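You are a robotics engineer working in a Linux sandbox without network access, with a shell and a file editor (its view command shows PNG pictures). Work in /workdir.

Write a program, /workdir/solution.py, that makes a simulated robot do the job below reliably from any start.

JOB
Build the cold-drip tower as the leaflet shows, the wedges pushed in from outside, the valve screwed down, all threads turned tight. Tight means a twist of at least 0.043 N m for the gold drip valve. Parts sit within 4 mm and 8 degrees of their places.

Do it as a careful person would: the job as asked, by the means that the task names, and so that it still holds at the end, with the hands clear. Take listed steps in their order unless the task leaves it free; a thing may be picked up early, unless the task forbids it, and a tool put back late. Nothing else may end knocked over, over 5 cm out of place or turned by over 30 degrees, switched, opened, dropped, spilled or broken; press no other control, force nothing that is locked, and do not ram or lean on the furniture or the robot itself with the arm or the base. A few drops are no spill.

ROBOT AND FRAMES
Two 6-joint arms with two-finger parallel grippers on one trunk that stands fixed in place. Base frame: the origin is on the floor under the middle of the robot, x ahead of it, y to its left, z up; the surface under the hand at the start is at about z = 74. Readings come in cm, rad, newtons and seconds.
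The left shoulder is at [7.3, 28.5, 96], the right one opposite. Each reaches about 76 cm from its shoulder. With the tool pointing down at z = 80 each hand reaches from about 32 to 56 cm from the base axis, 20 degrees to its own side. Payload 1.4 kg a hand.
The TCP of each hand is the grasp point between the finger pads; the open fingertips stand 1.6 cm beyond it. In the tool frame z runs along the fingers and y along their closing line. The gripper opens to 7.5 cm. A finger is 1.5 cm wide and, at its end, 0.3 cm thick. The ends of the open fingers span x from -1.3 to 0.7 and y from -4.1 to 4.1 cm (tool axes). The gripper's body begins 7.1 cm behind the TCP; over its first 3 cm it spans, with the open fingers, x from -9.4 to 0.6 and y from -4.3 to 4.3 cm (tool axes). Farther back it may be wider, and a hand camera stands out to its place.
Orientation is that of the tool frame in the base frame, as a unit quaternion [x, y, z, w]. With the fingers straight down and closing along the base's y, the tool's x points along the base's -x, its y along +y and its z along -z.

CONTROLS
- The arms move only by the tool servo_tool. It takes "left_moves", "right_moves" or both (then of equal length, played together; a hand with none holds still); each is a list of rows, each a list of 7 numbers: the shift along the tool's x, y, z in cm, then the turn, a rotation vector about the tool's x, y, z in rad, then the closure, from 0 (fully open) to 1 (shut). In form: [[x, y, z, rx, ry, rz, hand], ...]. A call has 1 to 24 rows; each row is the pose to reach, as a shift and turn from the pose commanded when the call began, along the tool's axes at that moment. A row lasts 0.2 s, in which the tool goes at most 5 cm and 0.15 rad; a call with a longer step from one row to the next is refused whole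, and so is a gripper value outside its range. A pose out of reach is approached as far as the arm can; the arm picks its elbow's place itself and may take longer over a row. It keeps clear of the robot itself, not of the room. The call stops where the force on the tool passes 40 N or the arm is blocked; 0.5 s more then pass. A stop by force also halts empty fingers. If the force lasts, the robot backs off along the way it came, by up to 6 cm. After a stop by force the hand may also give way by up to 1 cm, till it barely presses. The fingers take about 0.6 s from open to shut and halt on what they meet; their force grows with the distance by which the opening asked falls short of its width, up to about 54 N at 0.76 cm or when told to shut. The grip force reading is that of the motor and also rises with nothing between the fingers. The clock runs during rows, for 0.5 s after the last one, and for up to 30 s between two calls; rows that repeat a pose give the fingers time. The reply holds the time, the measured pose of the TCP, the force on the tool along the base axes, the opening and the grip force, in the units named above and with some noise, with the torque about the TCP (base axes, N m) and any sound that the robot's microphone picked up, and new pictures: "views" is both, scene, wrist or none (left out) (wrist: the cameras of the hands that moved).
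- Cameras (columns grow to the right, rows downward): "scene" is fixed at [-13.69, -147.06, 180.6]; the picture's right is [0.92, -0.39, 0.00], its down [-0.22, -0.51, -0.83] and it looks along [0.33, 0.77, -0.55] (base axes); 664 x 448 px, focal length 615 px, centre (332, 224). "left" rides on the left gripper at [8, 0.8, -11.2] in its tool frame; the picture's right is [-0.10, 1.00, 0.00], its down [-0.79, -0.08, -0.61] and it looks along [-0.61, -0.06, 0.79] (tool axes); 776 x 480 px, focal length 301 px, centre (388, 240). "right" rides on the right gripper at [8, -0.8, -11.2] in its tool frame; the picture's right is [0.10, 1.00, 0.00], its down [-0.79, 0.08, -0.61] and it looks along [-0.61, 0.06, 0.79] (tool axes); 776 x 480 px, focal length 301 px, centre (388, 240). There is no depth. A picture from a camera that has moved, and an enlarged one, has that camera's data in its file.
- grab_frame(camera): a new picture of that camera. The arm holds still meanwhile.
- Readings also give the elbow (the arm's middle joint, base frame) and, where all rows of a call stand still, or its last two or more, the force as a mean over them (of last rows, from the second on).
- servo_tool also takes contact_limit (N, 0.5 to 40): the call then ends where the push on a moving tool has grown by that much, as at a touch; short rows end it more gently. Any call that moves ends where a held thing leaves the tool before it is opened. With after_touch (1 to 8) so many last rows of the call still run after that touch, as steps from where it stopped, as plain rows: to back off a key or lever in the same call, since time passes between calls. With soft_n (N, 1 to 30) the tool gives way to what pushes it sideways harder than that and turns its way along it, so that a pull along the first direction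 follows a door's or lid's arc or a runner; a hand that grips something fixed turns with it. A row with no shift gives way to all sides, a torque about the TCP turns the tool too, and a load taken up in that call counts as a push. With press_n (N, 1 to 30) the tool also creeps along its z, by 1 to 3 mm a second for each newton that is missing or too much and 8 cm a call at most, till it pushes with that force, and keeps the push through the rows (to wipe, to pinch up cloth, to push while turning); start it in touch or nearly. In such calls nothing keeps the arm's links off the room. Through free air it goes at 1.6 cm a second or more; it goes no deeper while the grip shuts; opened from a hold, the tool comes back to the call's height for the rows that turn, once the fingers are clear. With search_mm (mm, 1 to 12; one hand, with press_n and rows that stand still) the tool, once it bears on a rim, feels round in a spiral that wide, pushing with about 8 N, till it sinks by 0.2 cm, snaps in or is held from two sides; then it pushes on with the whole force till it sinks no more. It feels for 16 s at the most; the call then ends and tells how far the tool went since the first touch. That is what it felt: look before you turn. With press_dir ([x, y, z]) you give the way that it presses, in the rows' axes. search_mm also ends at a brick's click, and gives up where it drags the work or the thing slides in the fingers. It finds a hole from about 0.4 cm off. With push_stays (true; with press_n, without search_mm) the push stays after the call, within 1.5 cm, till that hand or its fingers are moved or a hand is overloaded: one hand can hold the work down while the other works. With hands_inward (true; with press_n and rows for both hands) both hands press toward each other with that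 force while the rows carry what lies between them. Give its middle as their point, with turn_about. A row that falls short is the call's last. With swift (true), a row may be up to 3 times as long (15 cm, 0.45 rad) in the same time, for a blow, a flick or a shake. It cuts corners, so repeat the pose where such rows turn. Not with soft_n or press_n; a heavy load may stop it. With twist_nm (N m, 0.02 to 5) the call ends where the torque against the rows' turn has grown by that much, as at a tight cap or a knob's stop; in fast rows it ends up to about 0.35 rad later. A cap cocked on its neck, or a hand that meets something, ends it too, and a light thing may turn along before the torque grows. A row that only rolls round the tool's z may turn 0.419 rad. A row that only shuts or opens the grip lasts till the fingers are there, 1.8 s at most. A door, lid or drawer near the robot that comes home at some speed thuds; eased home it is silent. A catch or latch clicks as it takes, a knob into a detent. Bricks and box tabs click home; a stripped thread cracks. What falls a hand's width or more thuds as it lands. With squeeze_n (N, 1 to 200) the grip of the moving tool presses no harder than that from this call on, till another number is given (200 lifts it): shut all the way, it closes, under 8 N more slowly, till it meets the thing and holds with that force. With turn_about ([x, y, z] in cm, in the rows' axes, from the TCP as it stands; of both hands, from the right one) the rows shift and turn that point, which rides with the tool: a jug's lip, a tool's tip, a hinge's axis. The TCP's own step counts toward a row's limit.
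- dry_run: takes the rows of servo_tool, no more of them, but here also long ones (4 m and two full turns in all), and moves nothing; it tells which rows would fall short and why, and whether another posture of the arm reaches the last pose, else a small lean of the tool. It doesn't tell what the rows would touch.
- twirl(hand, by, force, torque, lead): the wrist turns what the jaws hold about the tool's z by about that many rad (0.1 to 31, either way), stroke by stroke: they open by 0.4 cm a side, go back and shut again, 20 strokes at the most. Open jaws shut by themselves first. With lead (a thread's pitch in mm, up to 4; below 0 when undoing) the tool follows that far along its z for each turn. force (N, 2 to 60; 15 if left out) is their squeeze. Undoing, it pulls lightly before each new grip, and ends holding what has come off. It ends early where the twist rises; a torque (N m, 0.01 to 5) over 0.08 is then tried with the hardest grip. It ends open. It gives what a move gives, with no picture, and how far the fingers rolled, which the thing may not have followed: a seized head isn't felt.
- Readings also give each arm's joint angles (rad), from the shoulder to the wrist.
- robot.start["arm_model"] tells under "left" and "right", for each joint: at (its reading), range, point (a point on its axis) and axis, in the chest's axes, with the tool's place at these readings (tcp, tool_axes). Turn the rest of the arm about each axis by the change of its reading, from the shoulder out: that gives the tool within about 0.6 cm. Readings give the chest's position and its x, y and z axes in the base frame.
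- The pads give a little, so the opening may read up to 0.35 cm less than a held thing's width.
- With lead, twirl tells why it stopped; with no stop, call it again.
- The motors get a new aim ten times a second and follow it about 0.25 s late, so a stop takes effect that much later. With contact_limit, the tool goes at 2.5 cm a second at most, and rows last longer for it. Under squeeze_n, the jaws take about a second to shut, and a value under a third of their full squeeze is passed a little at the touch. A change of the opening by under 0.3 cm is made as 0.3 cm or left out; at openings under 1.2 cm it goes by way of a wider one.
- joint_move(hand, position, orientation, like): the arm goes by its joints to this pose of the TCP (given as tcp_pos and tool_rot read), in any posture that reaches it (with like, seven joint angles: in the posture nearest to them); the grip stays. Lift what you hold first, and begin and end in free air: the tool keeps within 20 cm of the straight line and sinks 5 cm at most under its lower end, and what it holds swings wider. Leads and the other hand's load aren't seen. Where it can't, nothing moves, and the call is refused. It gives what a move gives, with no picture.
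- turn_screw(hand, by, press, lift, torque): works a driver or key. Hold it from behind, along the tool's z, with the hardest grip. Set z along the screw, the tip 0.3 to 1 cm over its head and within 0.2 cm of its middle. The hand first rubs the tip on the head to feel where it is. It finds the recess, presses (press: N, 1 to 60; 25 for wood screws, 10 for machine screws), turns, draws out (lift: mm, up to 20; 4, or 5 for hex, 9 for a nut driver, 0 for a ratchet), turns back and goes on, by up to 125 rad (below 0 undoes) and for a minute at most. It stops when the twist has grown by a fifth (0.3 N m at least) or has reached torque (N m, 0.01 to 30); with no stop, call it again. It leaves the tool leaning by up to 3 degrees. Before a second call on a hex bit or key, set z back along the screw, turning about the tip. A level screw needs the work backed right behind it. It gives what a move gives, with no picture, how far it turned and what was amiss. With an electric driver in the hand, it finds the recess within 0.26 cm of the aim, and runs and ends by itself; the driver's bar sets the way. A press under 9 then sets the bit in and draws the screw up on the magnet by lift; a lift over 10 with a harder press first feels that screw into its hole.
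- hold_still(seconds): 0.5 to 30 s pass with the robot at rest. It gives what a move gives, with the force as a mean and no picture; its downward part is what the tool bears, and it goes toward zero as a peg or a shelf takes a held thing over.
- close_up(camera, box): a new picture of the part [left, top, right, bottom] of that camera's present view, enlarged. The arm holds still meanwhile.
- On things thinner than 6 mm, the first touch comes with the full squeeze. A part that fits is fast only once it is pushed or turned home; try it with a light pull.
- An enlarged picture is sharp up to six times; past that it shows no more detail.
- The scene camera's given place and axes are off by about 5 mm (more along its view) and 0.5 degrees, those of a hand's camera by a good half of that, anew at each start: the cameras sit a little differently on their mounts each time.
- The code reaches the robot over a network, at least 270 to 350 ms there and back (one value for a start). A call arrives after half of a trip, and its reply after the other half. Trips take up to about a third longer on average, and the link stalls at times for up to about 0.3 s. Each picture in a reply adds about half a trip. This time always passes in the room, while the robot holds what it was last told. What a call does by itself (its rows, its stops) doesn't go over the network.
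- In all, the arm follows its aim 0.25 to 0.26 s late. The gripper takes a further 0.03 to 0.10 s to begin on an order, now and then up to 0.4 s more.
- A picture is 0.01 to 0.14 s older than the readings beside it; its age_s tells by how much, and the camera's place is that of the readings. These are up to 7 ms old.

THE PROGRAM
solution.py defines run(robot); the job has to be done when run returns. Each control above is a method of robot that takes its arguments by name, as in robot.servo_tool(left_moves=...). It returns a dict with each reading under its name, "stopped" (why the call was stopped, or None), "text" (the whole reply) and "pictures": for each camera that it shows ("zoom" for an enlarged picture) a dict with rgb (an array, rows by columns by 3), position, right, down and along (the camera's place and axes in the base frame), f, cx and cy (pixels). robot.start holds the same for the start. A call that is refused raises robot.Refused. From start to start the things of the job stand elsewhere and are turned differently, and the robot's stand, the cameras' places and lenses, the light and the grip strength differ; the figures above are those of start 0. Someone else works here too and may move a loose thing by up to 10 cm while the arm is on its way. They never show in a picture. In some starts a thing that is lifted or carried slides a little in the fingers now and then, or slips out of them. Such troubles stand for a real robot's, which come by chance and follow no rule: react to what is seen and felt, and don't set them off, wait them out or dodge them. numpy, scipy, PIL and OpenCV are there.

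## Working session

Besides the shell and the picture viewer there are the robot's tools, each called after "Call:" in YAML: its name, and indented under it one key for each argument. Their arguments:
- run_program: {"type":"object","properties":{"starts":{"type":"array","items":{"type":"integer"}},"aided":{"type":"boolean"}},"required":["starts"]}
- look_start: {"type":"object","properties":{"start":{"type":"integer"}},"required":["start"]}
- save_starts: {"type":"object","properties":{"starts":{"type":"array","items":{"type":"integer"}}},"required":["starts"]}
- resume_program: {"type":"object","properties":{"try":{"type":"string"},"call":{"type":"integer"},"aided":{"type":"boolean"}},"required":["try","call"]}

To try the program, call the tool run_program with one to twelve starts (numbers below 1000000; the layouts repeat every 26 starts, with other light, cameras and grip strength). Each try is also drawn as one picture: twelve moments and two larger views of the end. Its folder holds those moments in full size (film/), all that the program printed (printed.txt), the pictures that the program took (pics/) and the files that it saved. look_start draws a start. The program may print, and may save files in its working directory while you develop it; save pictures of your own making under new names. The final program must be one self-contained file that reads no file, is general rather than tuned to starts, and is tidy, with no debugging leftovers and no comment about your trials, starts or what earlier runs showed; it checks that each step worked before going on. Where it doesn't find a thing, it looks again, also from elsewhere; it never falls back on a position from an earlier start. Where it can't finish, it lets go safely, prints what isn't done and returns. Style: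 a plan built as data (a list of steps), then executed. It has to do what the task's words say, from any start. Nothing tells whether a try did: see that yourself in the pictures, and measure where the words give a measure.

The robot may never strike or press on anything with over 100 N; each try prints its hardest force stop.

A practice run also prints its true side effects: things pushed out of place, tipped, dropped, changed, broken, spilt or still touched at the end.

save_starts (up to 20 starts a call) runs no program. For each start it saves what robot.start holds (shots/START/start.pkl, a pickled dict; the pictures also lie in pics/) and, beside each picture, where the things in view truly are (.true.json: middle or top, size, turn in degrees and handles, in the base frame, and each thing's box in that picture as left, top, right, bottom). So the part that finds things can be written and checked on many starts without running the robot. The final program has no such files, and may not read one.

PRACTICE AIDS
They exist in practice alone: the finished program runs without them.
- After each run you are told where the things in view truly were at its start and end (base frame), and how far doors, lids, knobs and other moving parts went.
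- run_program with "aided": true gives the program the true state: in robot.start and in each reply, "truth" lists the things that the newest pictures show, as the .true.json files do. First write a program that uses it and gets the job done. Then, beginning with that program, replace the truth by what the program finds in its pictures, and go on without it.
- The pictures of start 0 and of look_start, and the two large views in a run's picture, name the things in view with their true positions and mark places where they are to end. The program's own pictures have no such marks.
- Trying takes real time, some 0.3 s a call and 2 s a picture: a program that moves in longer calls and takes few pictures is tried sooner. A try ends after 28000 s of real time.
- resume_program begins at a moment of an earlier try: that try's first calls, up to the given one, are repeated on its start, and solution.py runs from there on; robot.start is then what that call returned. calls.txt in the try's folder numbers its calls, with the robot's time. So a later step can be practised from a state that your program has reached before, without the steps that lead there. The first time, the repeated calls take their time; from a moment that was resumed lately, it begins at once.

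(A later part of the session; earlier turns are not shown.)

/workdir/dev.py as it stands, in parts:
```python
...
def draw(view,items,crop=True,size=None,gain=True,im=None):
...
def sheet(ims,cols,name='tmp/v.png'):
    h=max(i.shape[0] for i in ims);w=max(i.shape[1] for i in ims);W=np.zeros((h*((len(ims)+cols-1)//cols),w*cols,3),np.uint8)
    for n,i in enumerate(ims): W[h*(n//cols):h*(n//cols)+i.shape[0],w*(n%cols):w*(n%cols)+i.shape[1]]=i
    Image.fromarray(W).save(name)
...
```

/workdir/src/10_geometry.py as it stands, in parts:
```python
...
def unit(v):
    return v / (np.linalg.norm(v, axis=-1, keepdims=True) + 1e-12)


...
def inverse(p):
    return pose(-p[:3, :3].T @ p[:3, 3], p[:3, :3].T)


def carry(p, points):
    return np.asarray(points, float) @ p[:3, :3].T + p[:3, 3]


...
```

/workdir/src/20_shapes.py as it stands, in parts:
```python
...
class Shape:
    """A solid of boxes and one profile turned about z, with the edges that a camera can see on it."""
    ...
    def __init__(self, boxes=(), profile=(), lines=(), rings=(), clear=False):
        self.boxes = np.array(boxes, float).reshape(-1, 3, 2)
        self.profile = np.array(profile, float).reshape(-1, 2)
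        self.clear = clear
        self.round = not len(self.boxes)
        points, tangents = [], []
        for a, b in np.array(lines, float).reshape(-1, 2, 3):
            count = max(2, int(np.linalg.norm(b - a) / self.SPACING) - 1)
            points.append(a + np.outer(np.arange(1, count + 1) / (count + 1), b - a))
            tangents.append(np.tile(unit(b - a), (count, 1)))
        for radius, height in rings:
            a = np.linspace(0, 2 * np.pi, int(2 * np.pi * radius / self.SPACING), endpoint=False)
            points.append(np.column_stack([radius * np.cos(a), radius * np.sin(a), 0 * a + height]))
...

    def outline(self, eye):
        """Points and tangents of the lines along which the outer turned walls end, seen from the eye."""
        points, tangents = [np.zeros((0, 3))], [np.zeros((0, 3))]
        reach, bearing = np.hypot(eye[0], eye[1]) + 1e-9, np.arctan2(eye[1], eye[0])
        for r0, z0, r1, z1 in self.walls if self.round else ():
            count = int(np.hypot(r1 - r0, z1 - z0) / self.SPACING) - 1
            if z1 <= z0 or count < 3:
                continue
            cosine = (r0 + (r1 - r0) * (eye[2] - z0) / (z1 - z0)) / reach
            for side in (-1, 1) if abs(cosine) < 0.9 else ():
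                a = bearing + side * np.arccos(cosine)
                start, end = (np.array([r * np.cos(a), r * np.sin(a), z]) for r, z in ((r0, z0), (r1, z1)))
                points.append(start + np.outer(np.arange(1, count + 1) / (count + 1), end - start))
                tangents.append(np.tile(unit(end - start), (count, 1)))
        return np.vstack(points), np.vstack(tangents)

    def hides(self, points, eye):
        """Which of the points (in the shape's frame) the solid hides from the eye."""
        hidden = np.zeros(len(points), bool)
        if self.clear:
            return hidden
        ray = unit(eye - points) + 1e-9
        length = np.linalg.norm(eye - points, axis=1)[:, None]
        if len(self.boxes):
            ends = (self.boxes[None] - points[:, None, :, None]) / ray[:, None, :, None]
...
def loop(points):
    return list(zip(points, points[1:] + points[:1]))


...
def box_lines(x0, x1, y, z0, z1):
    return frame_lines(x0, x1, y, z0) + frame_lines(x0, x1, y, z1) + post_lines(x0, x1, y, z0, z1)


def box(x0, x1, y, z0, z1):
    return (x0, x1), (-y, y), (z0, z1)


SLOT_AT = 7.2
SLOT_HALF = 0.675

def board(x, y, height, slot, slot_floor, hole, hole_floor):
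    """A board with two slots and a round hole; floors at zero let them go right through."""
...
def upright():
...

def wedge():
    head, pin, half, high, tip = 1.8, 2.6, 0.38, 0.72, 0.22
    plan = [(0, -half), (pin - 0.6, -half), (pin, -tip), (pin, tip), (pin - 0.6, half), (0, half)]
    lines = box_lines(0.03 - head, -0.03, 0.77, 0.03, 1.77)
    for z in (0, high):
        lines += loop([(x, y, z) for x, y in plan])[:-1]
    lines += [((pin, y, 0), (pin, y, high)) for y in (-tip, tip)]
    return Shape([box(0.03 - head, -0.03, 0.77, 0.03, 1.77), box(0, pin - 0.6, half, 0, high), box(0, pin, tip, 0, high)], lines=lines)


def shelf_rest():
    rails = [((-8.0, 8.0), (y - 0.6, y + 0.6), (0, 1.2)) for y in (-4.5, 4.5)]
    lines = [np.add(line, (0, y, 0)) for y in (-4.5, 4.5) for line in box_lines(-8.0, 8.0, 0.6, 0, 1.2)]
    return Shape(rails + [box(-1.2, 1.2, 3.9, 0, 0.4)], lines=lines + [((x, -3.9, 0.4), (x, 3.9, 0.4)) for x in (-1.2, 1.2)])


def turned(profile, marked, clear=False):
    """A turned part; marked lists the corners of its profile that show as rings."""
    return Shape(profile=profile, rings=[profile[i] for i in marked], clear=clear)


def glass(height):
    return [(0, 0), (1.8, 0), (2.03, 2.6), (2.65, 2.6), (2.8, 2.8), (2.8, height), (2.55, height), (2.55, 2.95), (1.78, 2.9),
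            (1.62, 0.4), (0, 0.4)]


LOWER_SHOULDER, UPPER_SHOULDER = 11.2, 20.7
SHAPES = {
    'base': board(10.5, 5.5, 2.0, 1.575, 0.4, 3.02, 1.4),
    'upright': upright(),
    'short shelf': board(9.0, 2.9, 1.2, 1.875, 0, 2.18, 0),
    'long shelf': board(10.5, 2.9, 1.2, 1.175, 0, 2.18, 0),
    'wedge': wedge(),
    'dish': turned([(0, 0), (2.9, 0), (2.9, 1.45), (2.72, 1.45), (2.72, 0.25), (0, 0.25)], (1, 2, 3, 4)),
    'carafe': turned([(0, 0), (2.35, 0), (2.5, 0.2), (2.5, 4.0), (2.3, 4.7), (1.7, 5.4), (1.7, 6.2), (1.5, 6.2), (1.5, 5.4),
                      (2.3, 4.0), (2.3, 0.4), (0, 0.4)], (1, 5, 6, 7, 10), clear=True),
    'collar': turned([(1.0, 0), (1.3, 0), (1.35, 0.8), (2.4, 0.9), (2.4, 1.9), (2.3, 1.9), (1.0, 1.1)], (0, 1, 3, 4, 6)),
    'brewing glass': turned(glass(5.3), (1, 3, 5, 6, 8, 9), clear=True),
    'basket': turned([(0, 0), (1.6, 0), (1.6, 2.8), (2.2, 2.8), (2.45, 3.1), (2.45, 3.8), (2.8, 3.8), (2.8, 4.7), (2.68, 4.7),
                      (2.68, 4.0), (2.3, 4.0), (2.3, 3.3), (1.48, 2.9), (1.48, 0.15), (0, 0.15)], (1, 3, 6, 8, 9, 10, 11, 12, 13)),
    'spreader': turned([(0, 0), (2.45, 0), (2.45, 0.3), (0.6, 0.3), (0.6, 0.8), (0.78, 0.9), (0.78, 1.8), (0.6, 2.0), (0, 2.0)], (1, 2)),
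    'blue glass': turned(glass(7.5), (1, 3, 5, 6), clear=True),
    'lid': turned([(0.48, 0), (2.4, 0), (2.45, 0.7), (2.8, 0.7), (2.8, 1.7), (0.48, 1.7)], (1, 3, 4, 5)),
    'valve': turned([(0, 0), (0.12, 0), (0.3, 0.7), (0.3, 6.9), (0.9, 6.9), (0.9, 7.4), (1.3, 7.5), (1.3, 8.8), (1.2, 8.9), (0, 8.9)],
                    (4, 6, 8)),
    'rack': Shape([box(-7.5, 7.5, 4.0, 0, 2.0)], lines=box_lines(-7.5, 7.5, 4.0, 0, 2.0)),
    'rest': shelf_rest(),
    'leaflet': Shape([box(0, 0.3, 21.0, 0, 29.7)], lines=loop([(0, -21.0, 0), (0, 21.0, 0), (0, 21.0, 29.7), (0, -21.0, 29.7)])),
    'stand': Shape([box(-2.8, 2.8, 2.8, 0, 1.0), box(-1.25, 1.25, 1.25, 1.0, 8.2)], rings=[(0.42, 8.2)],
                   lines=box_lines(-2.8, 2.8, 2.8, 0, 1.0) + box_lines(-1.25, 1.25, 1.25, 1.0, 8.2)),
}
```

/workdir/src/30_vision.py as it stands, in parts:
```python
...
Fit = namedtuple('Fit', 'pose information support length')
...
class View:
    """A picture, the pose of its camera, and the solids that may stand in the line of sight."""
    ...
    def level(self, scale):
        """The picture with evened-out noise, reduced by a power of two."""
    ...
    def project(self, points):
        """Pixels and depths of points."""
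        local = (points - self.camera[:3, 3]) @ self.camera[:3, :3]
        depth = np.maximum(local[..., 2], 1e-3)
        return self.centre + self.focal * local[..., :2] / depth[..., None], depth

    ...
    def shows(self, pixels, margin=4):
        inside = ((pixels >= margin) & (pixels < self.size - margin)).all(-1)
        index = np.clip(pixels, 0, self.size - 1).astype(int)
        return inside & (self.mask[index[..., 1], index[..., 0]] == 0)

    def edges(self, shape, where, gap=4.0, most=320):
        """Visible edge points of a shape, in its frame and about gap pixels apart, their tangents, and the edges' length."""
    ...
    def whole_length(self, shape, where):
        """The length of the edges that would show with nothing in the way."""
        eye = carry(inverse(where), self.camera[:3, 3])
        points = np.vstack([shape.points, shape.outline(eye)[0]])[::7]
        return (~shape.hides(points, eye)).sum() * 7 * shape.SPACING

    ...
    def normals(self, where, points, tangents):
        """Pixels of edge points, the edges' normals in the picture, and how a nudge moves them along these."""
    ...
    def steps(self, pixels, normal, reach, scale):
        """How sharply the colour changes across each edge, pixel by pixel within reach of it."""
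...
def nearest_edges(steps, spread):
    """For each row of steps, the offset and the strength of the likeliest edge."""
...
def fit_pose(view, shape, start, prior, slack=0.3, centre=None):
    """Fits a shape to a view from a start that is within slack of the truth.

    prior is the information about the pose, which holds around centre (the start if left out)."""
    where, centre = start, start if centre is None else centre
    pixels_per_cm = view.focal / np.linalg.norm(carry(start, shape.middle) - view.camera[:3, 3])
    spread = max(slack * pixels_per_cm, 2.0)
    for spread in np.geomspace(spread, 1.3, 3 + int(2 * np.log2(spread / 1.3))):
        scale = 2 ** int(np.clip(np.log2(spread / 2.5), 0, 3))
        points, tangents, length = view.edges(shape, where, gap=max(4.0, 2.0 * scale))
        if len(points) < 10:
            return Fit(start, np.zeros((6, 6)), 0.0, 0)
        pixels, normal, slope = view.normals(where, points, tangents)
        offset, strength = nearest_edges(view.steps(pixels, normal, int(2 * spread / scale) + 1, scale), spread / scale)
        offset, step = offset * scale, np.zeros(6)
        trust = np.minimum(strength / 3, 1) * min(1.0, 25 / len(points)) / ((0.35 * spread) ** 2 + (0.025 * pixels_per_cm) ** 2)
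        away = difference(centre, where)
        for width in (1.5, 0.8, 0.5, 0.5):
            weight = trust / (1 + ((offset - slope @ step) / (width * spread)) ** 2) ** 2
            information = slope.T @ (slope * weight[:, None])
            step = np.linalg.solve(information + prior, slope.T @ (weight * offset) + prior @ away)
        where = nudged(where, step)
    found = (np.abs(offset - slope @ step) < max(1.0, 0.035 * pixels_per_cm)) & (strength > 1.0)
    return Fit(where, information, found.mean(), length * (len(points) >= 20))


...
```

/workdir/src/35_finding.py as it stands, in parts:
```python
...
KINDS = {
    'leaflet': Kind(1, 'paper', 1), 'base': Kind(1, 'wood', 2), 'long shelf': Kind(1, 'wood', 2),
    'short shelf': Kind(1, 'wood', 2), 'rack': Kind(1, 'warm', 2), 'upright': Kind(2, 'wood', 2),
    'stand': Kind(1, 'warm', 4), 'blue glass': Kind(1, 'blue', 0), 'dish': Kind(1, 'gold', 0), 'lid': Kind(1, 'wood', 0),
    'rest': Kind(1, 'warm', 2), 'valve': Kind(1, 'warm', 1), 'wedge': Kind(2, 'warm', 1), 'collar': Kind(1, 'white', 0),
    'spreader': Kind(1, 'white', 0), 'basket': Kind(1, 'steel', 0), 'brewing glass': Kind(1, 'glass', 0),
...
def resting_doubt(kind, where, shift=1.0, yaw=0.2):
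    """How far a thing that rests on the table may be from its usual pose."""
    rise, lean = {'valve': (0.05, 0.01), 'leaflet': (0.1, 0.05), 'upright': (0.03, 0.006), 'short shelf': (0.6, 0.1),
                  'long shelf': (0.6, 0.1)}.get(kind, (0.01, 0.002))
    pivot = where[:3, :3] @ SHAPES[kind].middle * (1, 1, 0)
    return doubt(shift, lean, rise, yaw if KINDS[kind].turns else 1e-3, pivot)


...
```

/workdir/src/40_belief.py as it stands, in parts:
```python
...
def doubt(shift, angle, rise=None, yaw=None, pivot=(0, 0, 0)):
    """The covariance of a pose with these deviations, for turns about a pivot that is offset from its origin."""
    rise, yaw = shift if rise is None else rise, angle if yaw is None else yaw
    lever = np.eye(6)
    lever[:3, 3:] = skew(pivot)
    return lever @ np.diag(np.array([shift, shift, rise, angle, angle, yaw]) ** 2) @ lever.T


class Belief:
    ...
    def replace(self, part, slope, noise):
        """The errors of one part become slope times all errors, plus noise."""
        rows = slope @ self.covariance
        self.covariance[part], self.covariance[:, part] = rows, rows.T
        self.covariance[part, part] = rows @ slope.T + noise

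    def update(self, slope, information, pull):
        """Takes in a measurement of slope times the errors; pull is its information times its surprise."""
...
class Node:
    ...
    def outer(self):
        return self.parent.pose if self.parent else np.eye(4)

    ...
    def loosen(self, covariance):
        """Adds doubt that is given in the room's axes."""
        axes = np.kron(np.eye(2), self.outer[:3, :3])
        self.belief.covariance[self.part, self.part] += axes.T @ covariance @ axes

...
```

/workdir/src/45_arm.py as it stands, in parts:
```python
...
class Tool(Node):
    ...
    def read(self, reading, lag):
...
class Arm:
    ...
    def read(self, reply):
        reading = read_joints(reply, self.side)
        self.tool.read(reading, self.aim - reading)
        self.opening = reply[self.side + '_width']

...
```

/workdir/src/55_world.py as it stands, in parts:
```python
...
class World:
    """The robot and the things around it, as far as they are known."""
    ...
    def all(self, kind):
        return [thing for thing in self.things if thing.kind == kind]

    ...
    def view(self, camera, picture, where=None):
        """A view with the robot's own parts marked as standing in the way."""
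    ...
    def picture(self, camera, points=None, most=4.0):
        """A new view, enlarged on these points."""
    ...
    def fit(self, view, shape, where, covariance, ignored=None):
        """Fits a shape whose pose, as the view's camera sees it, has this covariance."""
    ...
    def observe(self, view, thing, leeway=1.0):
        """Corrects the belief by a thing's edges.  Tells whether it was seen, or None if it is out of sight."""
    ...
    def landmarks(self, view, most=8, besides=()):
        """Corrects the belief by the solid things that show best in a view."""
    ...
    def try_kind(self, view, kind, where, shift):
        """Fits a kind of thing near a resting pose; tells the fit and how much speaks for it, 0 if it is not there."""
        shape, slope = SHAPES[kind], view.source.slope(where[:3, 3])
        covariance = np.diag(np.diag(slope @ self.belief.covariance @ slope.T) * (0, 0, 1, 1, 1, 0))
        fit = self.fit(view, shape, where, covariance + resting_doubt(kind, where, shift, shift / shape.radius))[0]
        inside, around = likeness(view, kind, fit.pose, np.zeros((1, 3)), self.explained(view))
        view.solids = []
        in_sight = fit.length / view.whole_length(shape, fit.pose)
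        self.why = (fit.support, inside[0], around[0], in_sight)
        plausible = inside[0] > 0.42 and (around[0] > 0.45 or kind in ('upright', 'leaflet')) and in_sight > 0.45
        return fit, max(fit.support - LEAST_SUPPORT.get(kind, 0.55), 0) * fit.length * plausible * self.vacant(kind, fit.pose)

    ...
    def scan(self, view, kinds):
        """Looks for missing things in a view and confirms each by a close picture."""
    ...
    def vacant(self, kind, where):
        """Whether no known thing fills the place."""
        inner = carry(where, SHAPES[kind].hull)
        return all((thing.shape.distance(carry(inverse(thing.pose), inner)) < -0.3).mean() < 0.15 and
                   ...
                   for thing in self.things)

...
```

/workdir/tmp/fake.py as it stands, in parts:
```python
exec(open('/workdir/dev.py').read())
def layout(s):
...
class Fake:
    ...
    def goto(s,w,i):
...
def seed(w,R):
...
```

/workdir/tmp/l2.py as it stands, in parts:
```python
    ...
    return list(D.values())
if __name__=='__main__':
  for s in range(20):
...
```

```bash
cd /workdir && python3 - <<'EOF'
s=open('/workdir/src/35_finding.py').read()
s=s.replace("'leaflet': (0.1, 0.05)","'leaflet': (1.5, 0.05)")
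open('/workdir/src/35_finding.py','w').write(s)
s=open('/workdir/src/30_vision.py').read()
s=s.replace("""    return Fit(where, information, found.mean(), length * (len(points) >= 20))""","""    spots, length = pixels + normal * (offset * found)[:, None], length * (len(points) >= 20) / len(points)
    weight = 1 / (np.linalg.norm(spots[:, None] - spots, axis=2) <= 0.55 * length * pixels_per_cm).sum(1)
    return Fit(where, information, weight @ found / weight.sum(), weight.sum() * length)""")
open('/workdir/src/30_vision.py','w').write(s)
EOF
cat > tmp/r1.py <<'EOF'
exec(open('/workdir/tmp/fake.py').read())
# collect close views of each kind with their fitted poses
from multiprocessing import Pool
def job(s):
    out=[];R=Fake(s);w=World(R);R.goto(w,0);seed(w,R);w.things=[t for t in w.things if t.kind!='valve']
    w.scene.loosen(doubt(1.5,.01));v=w.picture(w.scene);w.observe(v,w.all('base')[0]);w.landmarks(v);w.scan(v,KINDS)
    for i in range(9):
      R.goto(w,i);cam=w.scene if i==0 else [a for a in w.arms if a.side==R.o['cam']][0].camera;v=w.picture(cam);w.landmarks(v);w.landmarks(v)
      for t in w.things:
        wv=w.view(cam,cam.lens);px,d=wv.project(t.corners)
        if wv.shows(px).mean()<.9 or (i and (d.mean()>42 or px[:,1].max()>320)) or t.kind=='leaflet': continue
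        v=w.picture(cam,carry(t.pose,t.shape.corners+.8*np.sign(t.shape.corners-t.shape.middle)),8)
        if not w.observe(v,t): continue
        f=w.fit(v,t.shape,t.pose,doubt(.05,.004),t)[0]
        if f.length/v.whole_length(t.shape,f.pose)<.6: continue
        px=v.project(carry(f.pose,t.shape.corners))[0];a=np.clip(px.min(0)-25,0,v.size).astype(int);b=np.clip(px.max(0)+25,0,v.size).astype(int)
        out.append(dict(kind=t.kind,s=s,i=i,pic=dict(rgb=v.rgb[a[1]:b[1],a[0]:b[0]].copy(),f=v.focal,cx=v.centre[0]+.5-a[0],cy=v.centre[1]+.5-a[1]),cam=v.camera,pose=f.pose,support=f.support))
    return out
with Pool(2) as p: res=sum(p.map(job,[1,2,3,6,8,9,11,12,14,19],1),[])
pickle.dump(res,open('tmp/close.pkl','wb'))
for k in KINDS: a=[r['support'] for r in res if r['kind']==k];print(k,len(a),np.round(np.percentile(a or [0],[10,50]),2),end='; ')
EOF
python3 tmp/r1.py; cat > tmp/r2.py <<'EOF'
exec(open('/workdir/dev.py').read())
res=pickle.load(open(sys.argv[1],'rb'));ims=[]
for kind in sys.argv[2:]:
    kind=kind.replace('_',' ');S=SHAPES[kind];H=S.high[2];rs=np.arange(0.1,3.2,.025);zs=np.arange(-.4,H+.4,.025);acc=np.zeros((2,len(zs),len(rs)));n=0
    for r in [r for r in res if r['kind']==kind][:40]:
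        v=View(r['pic'],r['cam']);T=r['pose'];eye=carry(inverse(T),v.camera[:3,3]);b=np.arctan2(eye[1],eye[0])
        g=v.level(1);gx,gy=cv2.Sobel(g,cv2.CV_32F,1,0)/8,cv2.Sobel(g,cv2.CV_32F,0,1)/8;G=np.sqrt((gx**2+gy**2).mean(2));G=G/(G+1.5)
        for j,a0 in enumerate((0,np.pi)):
            for a in b+a0+np.linspace(-1.5,1.5,16):
                P=np.stack(np.broadcast_arrays(rs*np.cos(a),rs*np.sin(a),zs[:,None]),-1);acc[j]+=cv2.remap(G,v.project(carry(T,P))[0].astype(np.float32),None,cv2.INTER_LINEAR)
    im=np.zeros(acc.shape[1:]+(3,));im[...,0]=acc[0]/acc.max();im[...,1]=acc[1]/acc.max();im[...,2]=im[...,1];im=cv2.resize((im**1.5*255).astype(np.uint8)[::-1],None,fx=2,fy=2,interpolation=cv2.INTER_CUBIC)
    f=lambda r,z:(int((r-.1)/.0125+.5),int((zs[-1]-z)/.0125+.5))
    cv2.polylines(im,[np.array([f(*p) for p in S.profile])],True,(255,255,0),1)
    cv2.putText(im,kind,(2,12),0,.45,(255,255,255));ims.append(im)
sheet(ims,len(ims))
EOF
python3 tmp/r2.py tmp/close.pkl carafe brewing_glass blue_glass basket dish collar lid spreader
```

```text
leaflet 0 [0. 0.]; base 18 [0.75 0.86]; long shelf 21 [0.86 0.93]; short shelf 18 [0.73 0.84]; rack 15 [0.73 0.83]; upright 28 [0.7 0.9]; stand 24 [0.56 0.63]; blue glass 18 [0.64 0.68]; dish 29 [0.64 0.78]; lid 25 [0.57 0.71]; rest 7 [0.65 0.75]; valve 19 [0.59 0.7 ]; wedge 43 [0.5  0.66]; collar 20 [0.69 0.85]; spreader 23 [0.6  0.75]; basket 24 [0.53 0.59]; brewing glass 23 [0.43 0.54]; carafe 17 [0.43 0.52]; 
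```

View /workdir/tmp/v.png

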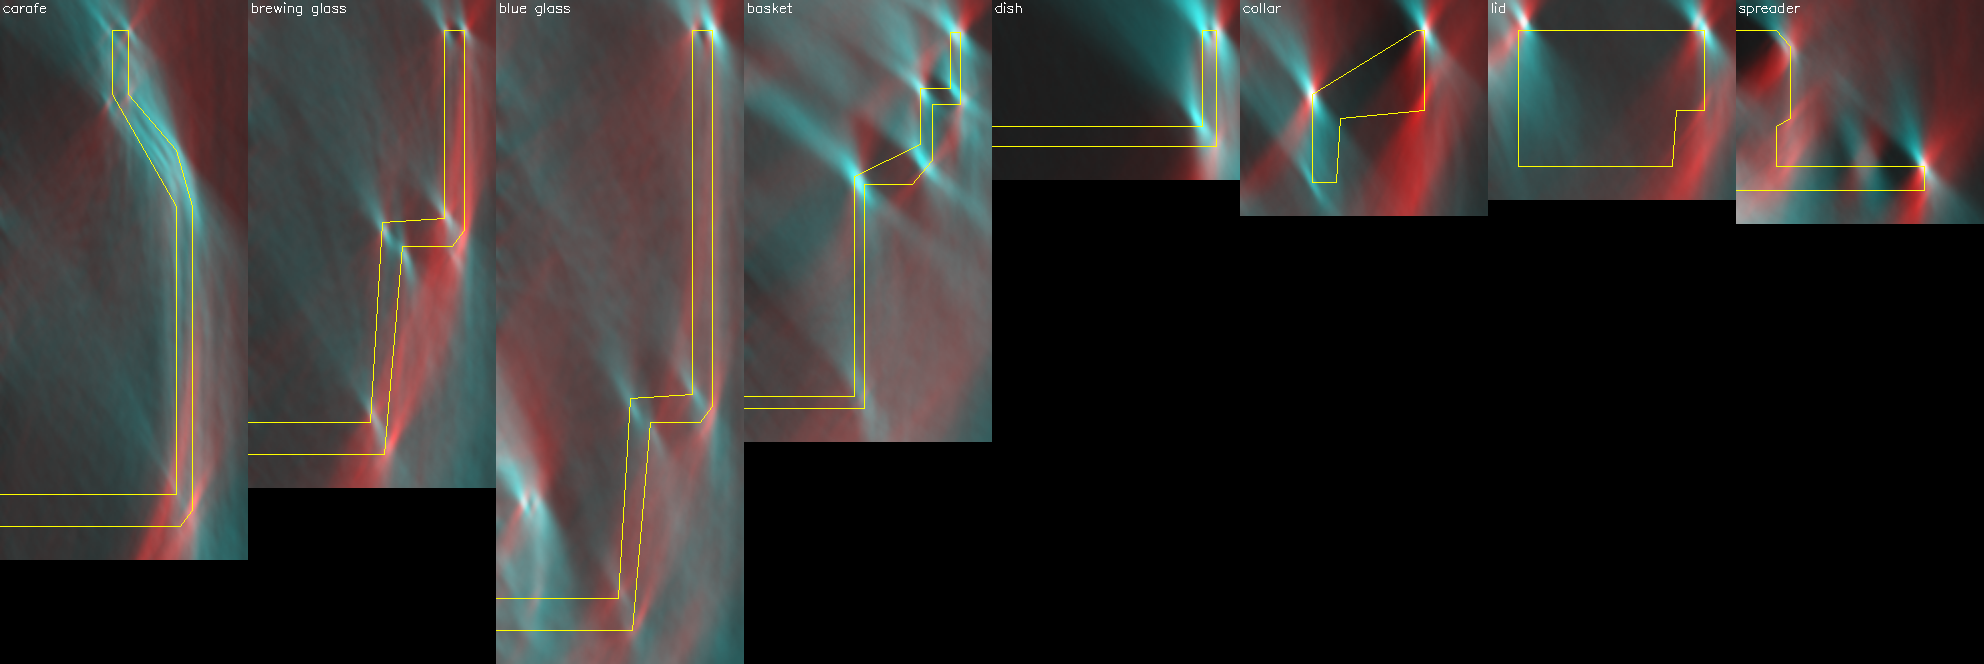

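```bash
cd /workdir && python3 - <<'EOF'
s=open('/workdir/src/20_shapes.py').read()
a=s.index("    def outline(self");b=s.index("    def hides")
s=s[:a]+'''    def outline(self, eye):
        """Points and tangents of the lines along which the outer turned walls end, seen from the eye."""
        points, tangents = [np.zeros((0, 3))], [np.zeros((0, 3))]
        reach, bearing, before = np.hypot(eye[0], eye[1]) + 1e-9, np.arctan2(eye[1], eye[0]), None
        for r0, z0, r1, z1 in self.walls[:self.walls[:, 3].argmax() + 2] if self.round else ():
            cosine = (r0 + (r1 - r0) * (eye[2] - z0) / (max(z1 - z0, 1e-6))) / reach
            angle = np.arccos(np.clip(cosine, -1, 1))
            count = int(np.hypot(r1 - r0, z1 - z0) / self.SPACING) - 1
            for side in (-1, 1):
                if count >= 3 and abs(cosine) < 0.95:
                    a = bearing + side * angle
                    start, end = (np.array([r * np.cos(a), r * np.sin(a), z]) for r, z in ((r0, z0), (r1, z1)))
                    points.append(start + np.outer(np.arange(1, count + 1) / (count + 1), end - start))
                    tangents.append(np.tile(unit(end - start), (count, 1)))
                if before is not None and (r0, z0) not in self.rings and r0 > 0:
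                    a = bearing + side * np.arange(before, angle, self.SPACING / r0)
                    points.append(np.column_stack([r0 * np.cos(a), r0 * np.sin(a), 0 * a + z0]))
                    tangents.append(np.column_stack([-np.sin(a), np.cos(a), 0 * a]))
            before = angle
        return np.vstack(points), np.vstack(tangents)

'''+s[b:]
s=s.replace("        self.clear = clear\n","        self.clear, self.rings = clear, rings\n")
s=s.replace("""turned([(0, 0), (2.9, 0), (2.9, 1.45), (2.72, 1.45), (2.72, 0.25), (0, 0.25)], (1, 2, 3, 4))""","""turned([(0, 0), (2.9, 0), (2.9, 1.5), (2.7, 1.5), (2.7, 0.3), (0, 0.3)], (2, 3, 4))""")
s=s.replace("""turned([(0.48, 0), (2.4, 0), (2.45, 0.7), (2.8, 0.7), (2.8, 1.7), (0.48, 1.7)], (1, 3, 4, 5))""","""turned([(0.52, 0), (2.42, 0), (2.45, 0.7), (2.79, 0.7), (2.79, 1.75), (0.52, 1.75)], (4, 5))""")
s=s.replace("""(2.3, 4.0), (2.3, 0.4), (0, 0.4)], (1, 5, 6, 7, 10), clear=True)""","""(2.3, 4.0), (2.3, 0.4), (0, 0.4)], (6, 7), clear=True)""")
s=s.replace("(0.78, 1.8), (0.6, 2.0), (0, 2.0)], (1, 2))","(0.78, 1.8), (0.6, 2.0), (0, 2.0)], (2,))")
open('/workdir/src/20_shapes.py','w').write(s)
EOF
cat > tmp/r3.py <<'EOF'
exec(open('/workdir/dev.py').read())
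res=pickle.load(open(sys.argv[1],'rb'));ims=[];n=int(sys.argv[2])
for kind in sys.argv[3:]:
    kind=kind.replace('_',' ');S=SHAPES[kind]
    L=sorted([r for r in res if r['kind']==kind],key=lambda r:-r['pic']['f']/np.linalg.norm(r['pose'][:3,3]-r['cam'][:3,3])*(0.01 if r['i']==0 else 1)/r['pic']['f'])
    for r in L[:n]:
        v=View(r['pic'],r['cam']);f=fit_pose(v,S,r['pose'],np.linalg.inv(doubt(.1,.003)),.1);im=draw(v,[(S,f.pose)],size=330);cv2.putText(im,'%d'%(f.support*100),(3,14),0,.5,(255,0,0));ims.append(im)
sheet(ims,6)
EOF
python3 tmp/r3.py tmp/close.pkl 3 valve stand wedge carafe basket lid
```

```text
(no output)
```

View /workdir/tmp/v.png

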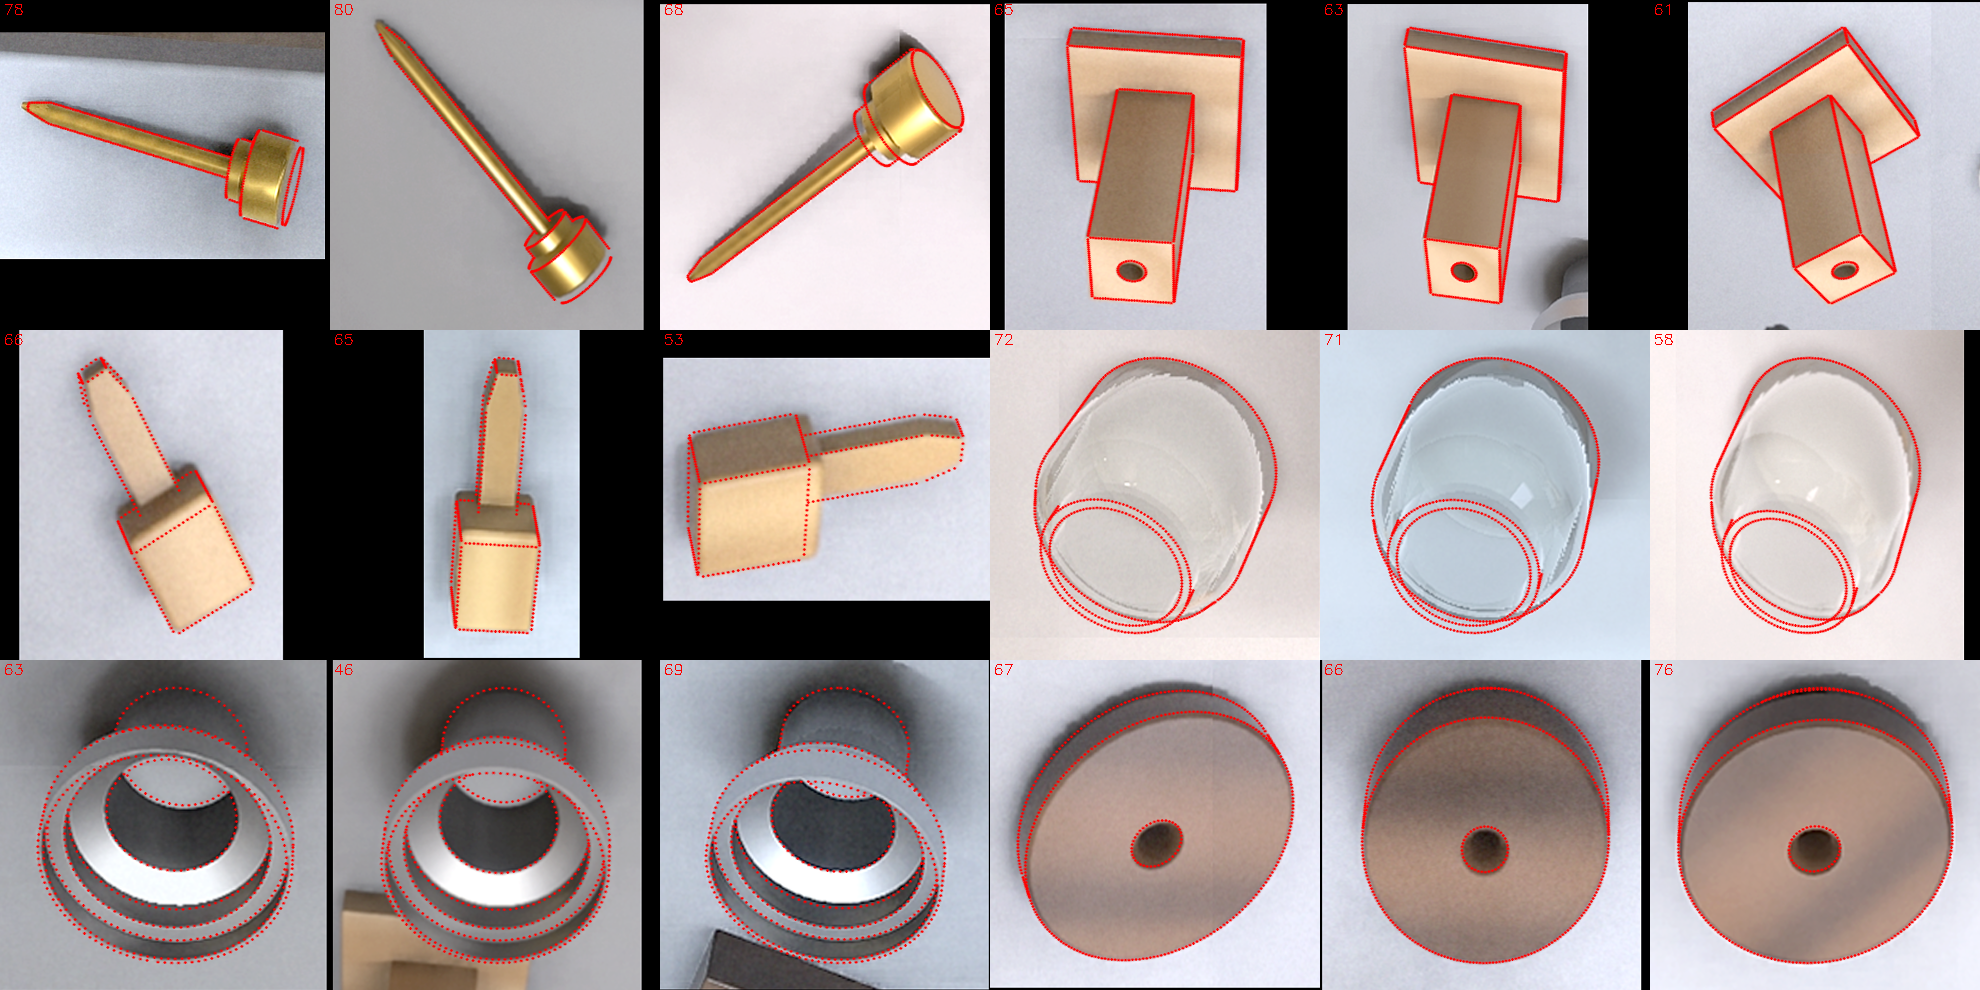

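```bash
cd /workdir && cat > tmp/dims.py <<'EOF'
exec(open('/workdir/dev.py').read())
from multiprocessing import Pool
def wedge_p(head,ch,half,high,taper,tip,hw=0.8,hh=1.8):
    pin=4.4-head
    plan=[(0,-half),(pin-taper,-half),(pin,-tip),(pin,tip),(pin-taper,half),(0,half)]
    lines=box_lines(ch-head,-ch,hw-ch,ch,hh-ch)
    for z in (0,high): lines+=loop([(x,y,z) for x,y in plan])[:-1]
    lines+=[((pin,y,0),(pin,y,high)) for y in(-tip,tip)]
    return Shape([box(ch-head,-ch,hw-ch,ch,hh-ch),box(0,pin-taper,half,0,high),box(0,pin,tip,0,high)],lines=lines)
def glass_p(h,marks):
    return lambda rb,r1,z1,r2,z2,ri,z3,r4,z4,r5,z5: turned([(0,0),(rb,0),(r1,z1),(r2,z1),(2.8,z2),(2.8,h),(ri,h),(ri,z3),(r4,z4),(r5,z5),(0,z5)],marks,clear=True)
M={
'valve':(lambda a,b,c,d,e,f,g,h:turned([(0,0),(a,0),(c,b),(c,d),(e,d),(e,f),(1.3,f),(1.3,g),(h,8.9),(0,8.9)],(4,6,7)),[.12,.7,.3,7.0,.75,7.6,8.8,1.2]),
'wedge':(wedge_p,[1.95,.05,.38,.72,.6,.22]),
'carafe':(lambda a,b,c,d,e,f,g,h,i,j:turned([(0,0),(a,0),(2.5,b),(2.5,c),(d,e),(i,j),(f,g),(f,6.2),(h,6.2),(h,g),(2.3,c),(2.3,.4),(0,.4)],(7,8),clear=True),[2.3,.25,3.8,2.35,4.5,1.7,5.6,1.5,2.0,5.1]),
'brewing glass':(glass_p(5.3,(1,3,5,6,8,9)),[1.8,2.03,2.6,2.65,2.8,2.55,2.95,1.78,2.9,1.62,.4]),
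'blue glass':(glass_p(7.5,(1,3,5,6)),[1.8,2.03,2.6,2.65,2.8,2.55,2.95,1.78,2.9,1.62,.4]),
'basket':(lambda a,b,c,d,e,f,g,h,i,j,k:turned([(0,0),(a,0),(a,2.8),(2.2,2.8),(2.45,3.1),(2.45,b),(2.8,b),(2.8,4.7),(c,4.7),(c,d),(e,f),(g,h),(i,j),(i,k),(0,k)],(7,8,10,11,12,13)),[1.6,3.9,2.68,4.05,2.3,4.05,2.3,3.3,1.45,2.95,.15]),
'collar':(lambda a,b,c,d,e:turned([(a,0),(1.3,0),(1.35,b),(2.4,c),(2.4,1.9),(2.3,1.9),(d,e)],(4,6)),[1.0,.8,.9,1.0,1.1]),
'lid':(lambda a,b,c,d,e,f,g:turned([(a,0),(b,0),(b,c),(2.8,c),(2.8,d),(e,f),(g,f),(a,f-.1)],(4,6)),[.48,2.45,.7,1.65,2.7,1.75,.52]),
'dish':(lambda a,b,c,d,e:turned([(0,0),(a,0),(2.9,.1),(2.9,b),(c,b),(d,e),(0,e)],(3,4,5)),[2.8,1.5,2.7,2.68,.3]),
'spreader':(lambda a,b,c,d,e,f,g:turned([(0,0),(a,0),(a,b),(c,b),(c,d-.1),(e,d),(e,f),(g,2.0),(0,2.0)],(2,)),[2.45,.3,.6,.9,.78,1.8,.6]),
'stand':(lambda a,b,c,d,e:Shape([box(-a,a,a,0,b),box(-c,c,c,b,d)],rings=[(e,d)],lines=box_lines(-a,a,a,0,b)+box_lines(-c,c,c,b,d)),[2.8,1.0,1.25,8.2,.42]),
'rack':(lambda a,b,c:Shape([box(-a,a,b,0,c)],lines=box_lines(-a,a,b,0,c)),[7.5,4,2]),
'base':(lambda a,b,c,d,e,f,g,h:(globals().update(SLOT_HALF=f),board(g,h,2.0,a,b,c,d))[1],[1.575,.4,3.02,1.4,0,.675,10.5,5.5]),
'short shelf':(lambda a,b,f,y:(globals().update(SLOT_HALF=f),board(9.0,y,1.2,a,0,b,0))[1],[1.875,2.18,.675,2.9]),
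'long shelf':(lambda a,b,f,y:(globals().update(SLOT_HALF=f),board(10.5,y,1.2,a,0,b,0))[1],[1.175,2.18,.675,2.9]),
}
def score(S,V,refit):
    tot=0
    for v in V:
        T=fit_pose(v,S,v.T,v.prior,.06,v.T0).pose if refit!=0 else v.T
        if refit==2: v.T=T
        P,t,L=v.edges(S,T,gap=3)
        if len(P)<10: continue
        px,n,sl=v.normals(T,P,t);ppc=v.focal/np.linalg.norm(T[:3,3]-v.camera[:3,3]);off,st=nearest_edges(v.steps(px,n,4,1),2.)
        sp=px+n*off[:,None];w=1/(np.linalg.norm(sp[:,None]-sp,axis=2)<=.55*L/len(P)*ppc).sum(1)
        tot+=(w*(np.exp(-(off/max(.04*ppc,1.))**2)*np.minimum(st/2.5,1)-.2)).sum()*L/len(P)
    return tot/len(V)
def job(kind):
    f,p=M[kind];p=np.array(p,float);V=[]
    L=sorted([r for r in res if r['kind']==kind],key=lambda r:np.linalg.norm(r['pose'][:3,3]-r['cam'][:3,3]))
    for r in L[:NV]:
        v=View(r['pic'],r['cam']);v.T=v.T0=r['pose'];v.prior=np.linalg.inv(doubt(.2,.006,.08,.03));V.append(v)
    s0=score(f(*p),V,2)
    for d in (.08,.08,.04,.04,.02):
        score(f(*p),V,2);best=score(f(*p),V,1)
        for i in range(len(p)):
            for sg in (1,-1):
                moved=False
                while True:
                    q=p.copy();q[i]+=sg*d
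                    try: s=score(f(*q),V,1)
                    except Exception: break
                    if s>best+.03: p,best,moved=q,s,True
                    else: break
                if moved: break
    return '%s %.1f->%.1f %s'%(kind,s0,best,np.round(p,2).tolist())
if __name__=='__main__':
    res=pickle.load(open(sys.argv[1],'rb'));NV=12
    with Pool(2) as P:
        for o in P.imap(job,[k.replace('_',' ') for k in sys.argv[2:]] or list(M)): print(o,flush=True)
EOF
time python3 tmp/dims.py tmp/close.pkl
```

```text
valve 12.4->15.4 [0.16, 0.74, 0.3, 7.0, 0.89, 7.6, 8.72, 0.84]
wedge 5.8->8.8 [1.91, 0.01, 0.3, 0.8, 0.64, 0.12]
carafe 14.2->19.8 [2.26, 0.29, 4.06, 2.27, 4.54, 1.7, 5.44, 1.44, 1.98, 5.14]
brewing glass 21.8->27.1 [1.82, 2.09, 2.56, 2.61, 2.8, 2.55, 2.95, 1.7, 2.96, 1.7, 0.4]
blue glass 28.8->29.3 [1.78, 2.11, 2.64, 2.65, 2.8, 2.55, 2.95, 1.78, 2.9, 1.62, 0.4]
basket 16.2->25.2 [1.6, 3.84, 2.8, 4.05, 2.3, 4.05, 2.4, 3.3, 1.51, 2.91, 0.31]
collar 16.0->17.5 [1.0, 0.8, 0.86, 0.98, 1.1]
lid 18.1->19.2 [0.48, 2.49, 0.74, 1.63, 2.68, 1.77, 0.54]
dish 24.8->34.9 [2.8, 1.48, 2.74, 2.66, 0.4]
spreader 15.3->15.4 [2.45, 0.3, 0.6, 0.9, 0.78, 1.8, 0.52]
stand 20.9->38.5 [2.8, 0.9, 1.29, 8.14, 0.4]
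rack 34.3->43.1 [7.5, 4.0, 1.92]
base 78.6->84.6 [1.56, 0.22, 3.02, 1.56, 0.0, 0.66, 10.5, 5.48]
short shelf 56.3->57.1 [1.86, 2.18, 0.7, 2.9]
long shelf 70.9->71.8 [1.16, 2.18, 0.66, 2.9]
real	4m39.728s
user	8m21.210s
sys	0m35.144s
```

```bash
cd /workdir && python3 - <<'EOF'
s=open('/workdir/src/20_shapes.py').read()
a=s.index("def glass(height)")
s=s[:a]+'''def glass(height):
    return [(0, 0), (1.8, 0), (2.09, 2.6), (2.63, 2.6), (2.8, 2.8), (2.8, height), (2.55, height), (2.55, 2.95), (1.72, 2.95),
            (1.68, 0.4), (0, 0.4)]


LOWER_SHOULDER, UPPER_SHOULDER = 11.2, 20.7
SHAPES = {
    'base': board(10.5, 5.5, 2.0, 1.565, 0.35, 3.02, 1.55),
    'upright': upright(),
    'short shelf': board(9.0, 2.9, 1.2, 1.865, 0, 2.18, 0),
    'long shelf': board(10.5, 2.9, 1.2, 1.165, 0, 2.18, 0),
    'wedge': wedge(),
    'dish': turned([(0, 0), (2.8, 0), (2.9, 0.1), (2.9, 1.48), (2.74, 1.48), (2.66, 0.4), (0, 0.4)], (3, 4, 5)),
    'carafe': turned([(0, 0), (2.26, 0), (2.5, 0.29), (2.5, 4.06), (2.27, 4.54), (1.98, 5.14), (1.7, 5.44), (1.7, 6.2), (1.44, 6.2),
                      (1.44, 5.44), (2.3, 4.0), (2.3, 0.4), (0, 0.4)], (7, 8), clear=True),
    'collar': turned([(1.0, 0), (1.3, 0), (1.35, 0.8), (2.4, 0.86), (2.4, 1.9), (2.3, 1.9), (0.98, 1.1)], (4, 6)),
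    'brewing glass': turned(glass(5.3), (1, 3, 5, 6, 8, 9), clear=True),
    'basket': turned([(0, 0), (1.6, 0), (1.6, 2.8), (2.2, 2.8), (2.45, 3.1), (2.45, 3.84), (2.8, 3.84), (2.8, 4.7), (2.76, 4.7),
                      (2.76, 4.05), (2.3, 4.05), (2.38, 3.3), (1.51, 2.91), (1.51, 0.3), (0, 0.3)], (7, 10, 11, 12, 13)),
    'spreader': turned([(0, 0), (2.45, 0), (2.45, 0.3), (0.6, 0.3), (0.6, 0.8), (0.78, 0.9), (0.78, 1.8), (0.55, 2.0), (0, 2.0)], (2,)),
    'blue glass': turned(glass(7.5), (1, 3, 5, 6), clear=True),
    'lid': turned([(0.48, 0), (2.45, 0), (2.47, 0.72), (2.8, 0.72), (2.8, 1.63), (2.68, 1.75), (0.54, 1.75), (0.48, 1.65)], (4, 6)),
    'valve': turned([(0, 0), (0.15, 0), (0.3, 0.74), (0.3, 7.0), (0.87, 7.0), (0.87, 7.6), (1.3, 7.6), (1.3, 8.72), (0.9, 8.9), (0, 8.9)],
                    (4, 6, 7)),
    'rack': Shape([box(-7.5, 7.5, 4.0, 0, 1.95)], lines=box_lines(-7.5, 7.5, 4.0, 0, 1.95)),
    'rest': shelf_rest(),
    'leaflet': Shape([box(0, 0.3, 21.0, 0, 29.7)], lines=loop([(0, -21.0, 0), (0, 21.0, 0), (0, 21.0, 29.7), (0, -21.0, 29.7)])),
    'stand': Shape([box(-2.8, 2.8, 2.8, 0, 0.9), box(-1.29, 1.29, 1.29, 0.9, 8.15)], rings=[(0.4, 8.15)],
                   lines=box_lines(-2.8, 2.8, 2.8, 0, 0.9) + box_lines(-1.29, 1.29, 1.29, 0.9, 8.15)),
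}
'''
a=s.index("def wedge():");b=s.index("def shelf_rest")
s=s[:a]+'''def wedge():
    head, pin, half, high, tip = 1.91, 2.49, 0.32, 0.78, 0.14
    plan = [(0, -half), (pin - 0.64, -half), (pin, -tip), (pin, tip), (pin - 0.64, half), (0, half)]
    lines = box_lines(-head, 0, 0.79, 0, 1.79) + [((pin, y, 0), (pin, y, high)) for y in (-tip, tip)]
    for z in (0, high):
        lines += loop([(x, y, z) for x, y in plan])[:-1]
    return Shape([box(-head, 0, 0.79, 0, 1.79), box(0, pin - 0.64, half, 0, high), box(0, pin, tip, 0, high)], lines=lines)


'''+s[b:]
s=s.replace("SLOT_HALF = 0.675","SLOT_HALF = 0.67")
open('/workdir/src/20_shapes.py','w').write(s)
s=open('/workdir/src/55_world.py').read()
s=s.replace("plausible = inside[0] > 0.42 and","plausible = inside[0] > (0.2 if shape.clear else 0.38) and")
s=s.replace("""        return fit, max(fit.support - LEAST_SUPPORT.get(kind, 0.55), 0) * fit.length * plausible * self.vacant(kind, fit.pose)""","""        plausible = plausible and fit.support > LEAST_SUPPORT.get(kind, 0.55) and self.vacant(kind, fit.pose)
        return fit, (fit.support - 0.4) * fit.length * plausible""")
open('/workdir/src/55_world.py','w').write(s)
EOF
python3 tmp/s6.py [0,5,6,1,2,7,3,8,4]
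```

```text
1 19s n77 [3, 3, 1, 1, 1, 1, 1, 0] [] missing []
2 20s n91 [2, 2, 2, 1, 1, 1, 1, 1, 1] ['collar WRONG(50,-41)'] missing ['spreader']
3 22s n99 [4, 3, 2, 2, 2, 2, 2, 2, 2] [] missing ['short shelf', 'wedge']
6 11s n26 [0] [] missing []
8 13s n33 [1, 0] [] missing []
9 19s n34 [3, 2, 2, 2, 2, 2, 2, 2, 2] ['wedge WRONG(54,30)'] missing ['short shelf', 'rest']
11 13s n22 [0] [] missing []
12 19s n42 [3, 2, 2, 2, 1, 1, 1, 1, 1] [] missing ['short shelf']
14 20s n94 [2, 1, 1, 1, 1, 1, 1, 1, 1] ['collar WRONG(30,-22)'] missing ['spreader']
19 19s n53 [13, 7, 0] [] missing []
leaflet | ok 10 [62.41  0.95  0.98  0.56  0.83] | lost | false
base | ok 10 [49.98  0.83  0.75  0.85  0.81] | lost 1:base 78/34/97/78 m0.0 19:base 64/88/91/89 m0.0 | false
long shelf | ok 10 [52.22  0.85  0.72  0.69  0.9 ] | lost | false 19:short 68/54/77/50 m14.2
short shelf | ok 7 [35.46  0.84  0.53  0.64  0.7 ] | lost 19:short 67/84/85/72 m0.0 | false 1:long  75/82/77/92 m40.0 9:long  75/39/46/94 m38.0 11:long  72/66/53/97 m37.9 12:long  73/85/56/90 m37.2
rack | ok 10 [26.55  0.78  0.94  0.68  0.95] | lost | false
upright | ok 20 [15.58  0.66  0.52  0.54  0.5 ] | lost 9:uprig 92/50/73/41 m0.0 | false
stand | ok 10 [18.26  0.8   0.89  0.83  0.68] | lost 11:- 23/75/100/65 m-0.0 19:- 24/72/46/77 m-0.0 19:- 44/48/67/32 m0.0 19:- 44/46/64/33 m0.0 | false
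blue glass | ok 10 [22.46  0.72  0.68  0.92  0.8 ] | lost | false
dish | ok 10 [17.44  0.82  0.76  0.93  0.85] | lost 8:dish 59/2/97/90 m0.0 8:dish 60/5/98/86 m0.0 12:dish 85/25/100/94 m0.0 12:dish 85/28/100/95 m0.0 12:dish 85/25/100/94 m0.0 | false
lid | ok 10 [9.52 0.75 0.92 0.96 0.86] | lost | false
rest | ok 9 [20.92  0.65  0.61  0.57  0.49] | lost 9:- 42/53/71/54 m0.0 9:- 25/59/44/74 m-0.0 9:- 31/43/62/98 m-0.0 12:short 27/52/41/91 m-0.0 12:- 24/25/50/60 m-0.0 | false
valve | ok 10 [6.52 0.65 0.65 0.82 0.72] | lost 2:valve 45/76/87/83 m0.0 2:valve 44/71/87/83 m0.0 19:valve 52/94/72/82 m0.0 | false
wedge | ok 18 [4.61 0.68 0.86 0.98 0.61] | lost 3:wedge 37/90/100/96 m-0.0 3:wedge 25/73/95/93 m-0.0 3:wedge 40/94/100/95 m0.0 3:wedge 53/81/98/101 m0.0 3:wedge 25/71/91/99 m-0.0 | false 9:- 55/77/66/54 m1.8
collar | ok 24 [9.83 0.73 0.5  0.85 0.88] | lost 1:colla 46/60/94/97 m0.0 1:colla 48/60/94/97 m0.0 14:colla 40/52/89/94 m0.0 14:colla 40/52/89/94 m0.0 | false 3:sprea 68/64/100/95 m8.3 14:sprea 70/84/100/87 m8.0 2:sprea 68/89/100/89 m7.8 12:sprea 67/66/100/93 m7.8
spreader | ok 9 [7.73 0.7  0.7  1.   0.81] | lost 2:sprea 51/89/100/69 m0.0 | false 11:colla 70/67/96/90 m8.2 2:colla 80/77/99/67 m8.2 2:colla 80/77/99/67 m8.2 12:colla 65/72/88/92 m6.9
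basket | ok 10 [12.45  0.63  0.55  0.79  0.89] | lost 1:baske 60/33/71/72 m0.0 | false
brewing glass | ok 10 [14.66  0.59  0.29  0.99  0.77] | lost | false 6:baske 44/23/91/85 m3.5 8:baske 43/22/93/78 m2.5 9:baske 42/38/90/80 m1.7
carafe | ok 10 [9.91 0.69 0.3  0.94 0.77] | lost | false 6:brewi 42/40/99/80 m1.0 12:baske 42/31/95/78 m0.9
```

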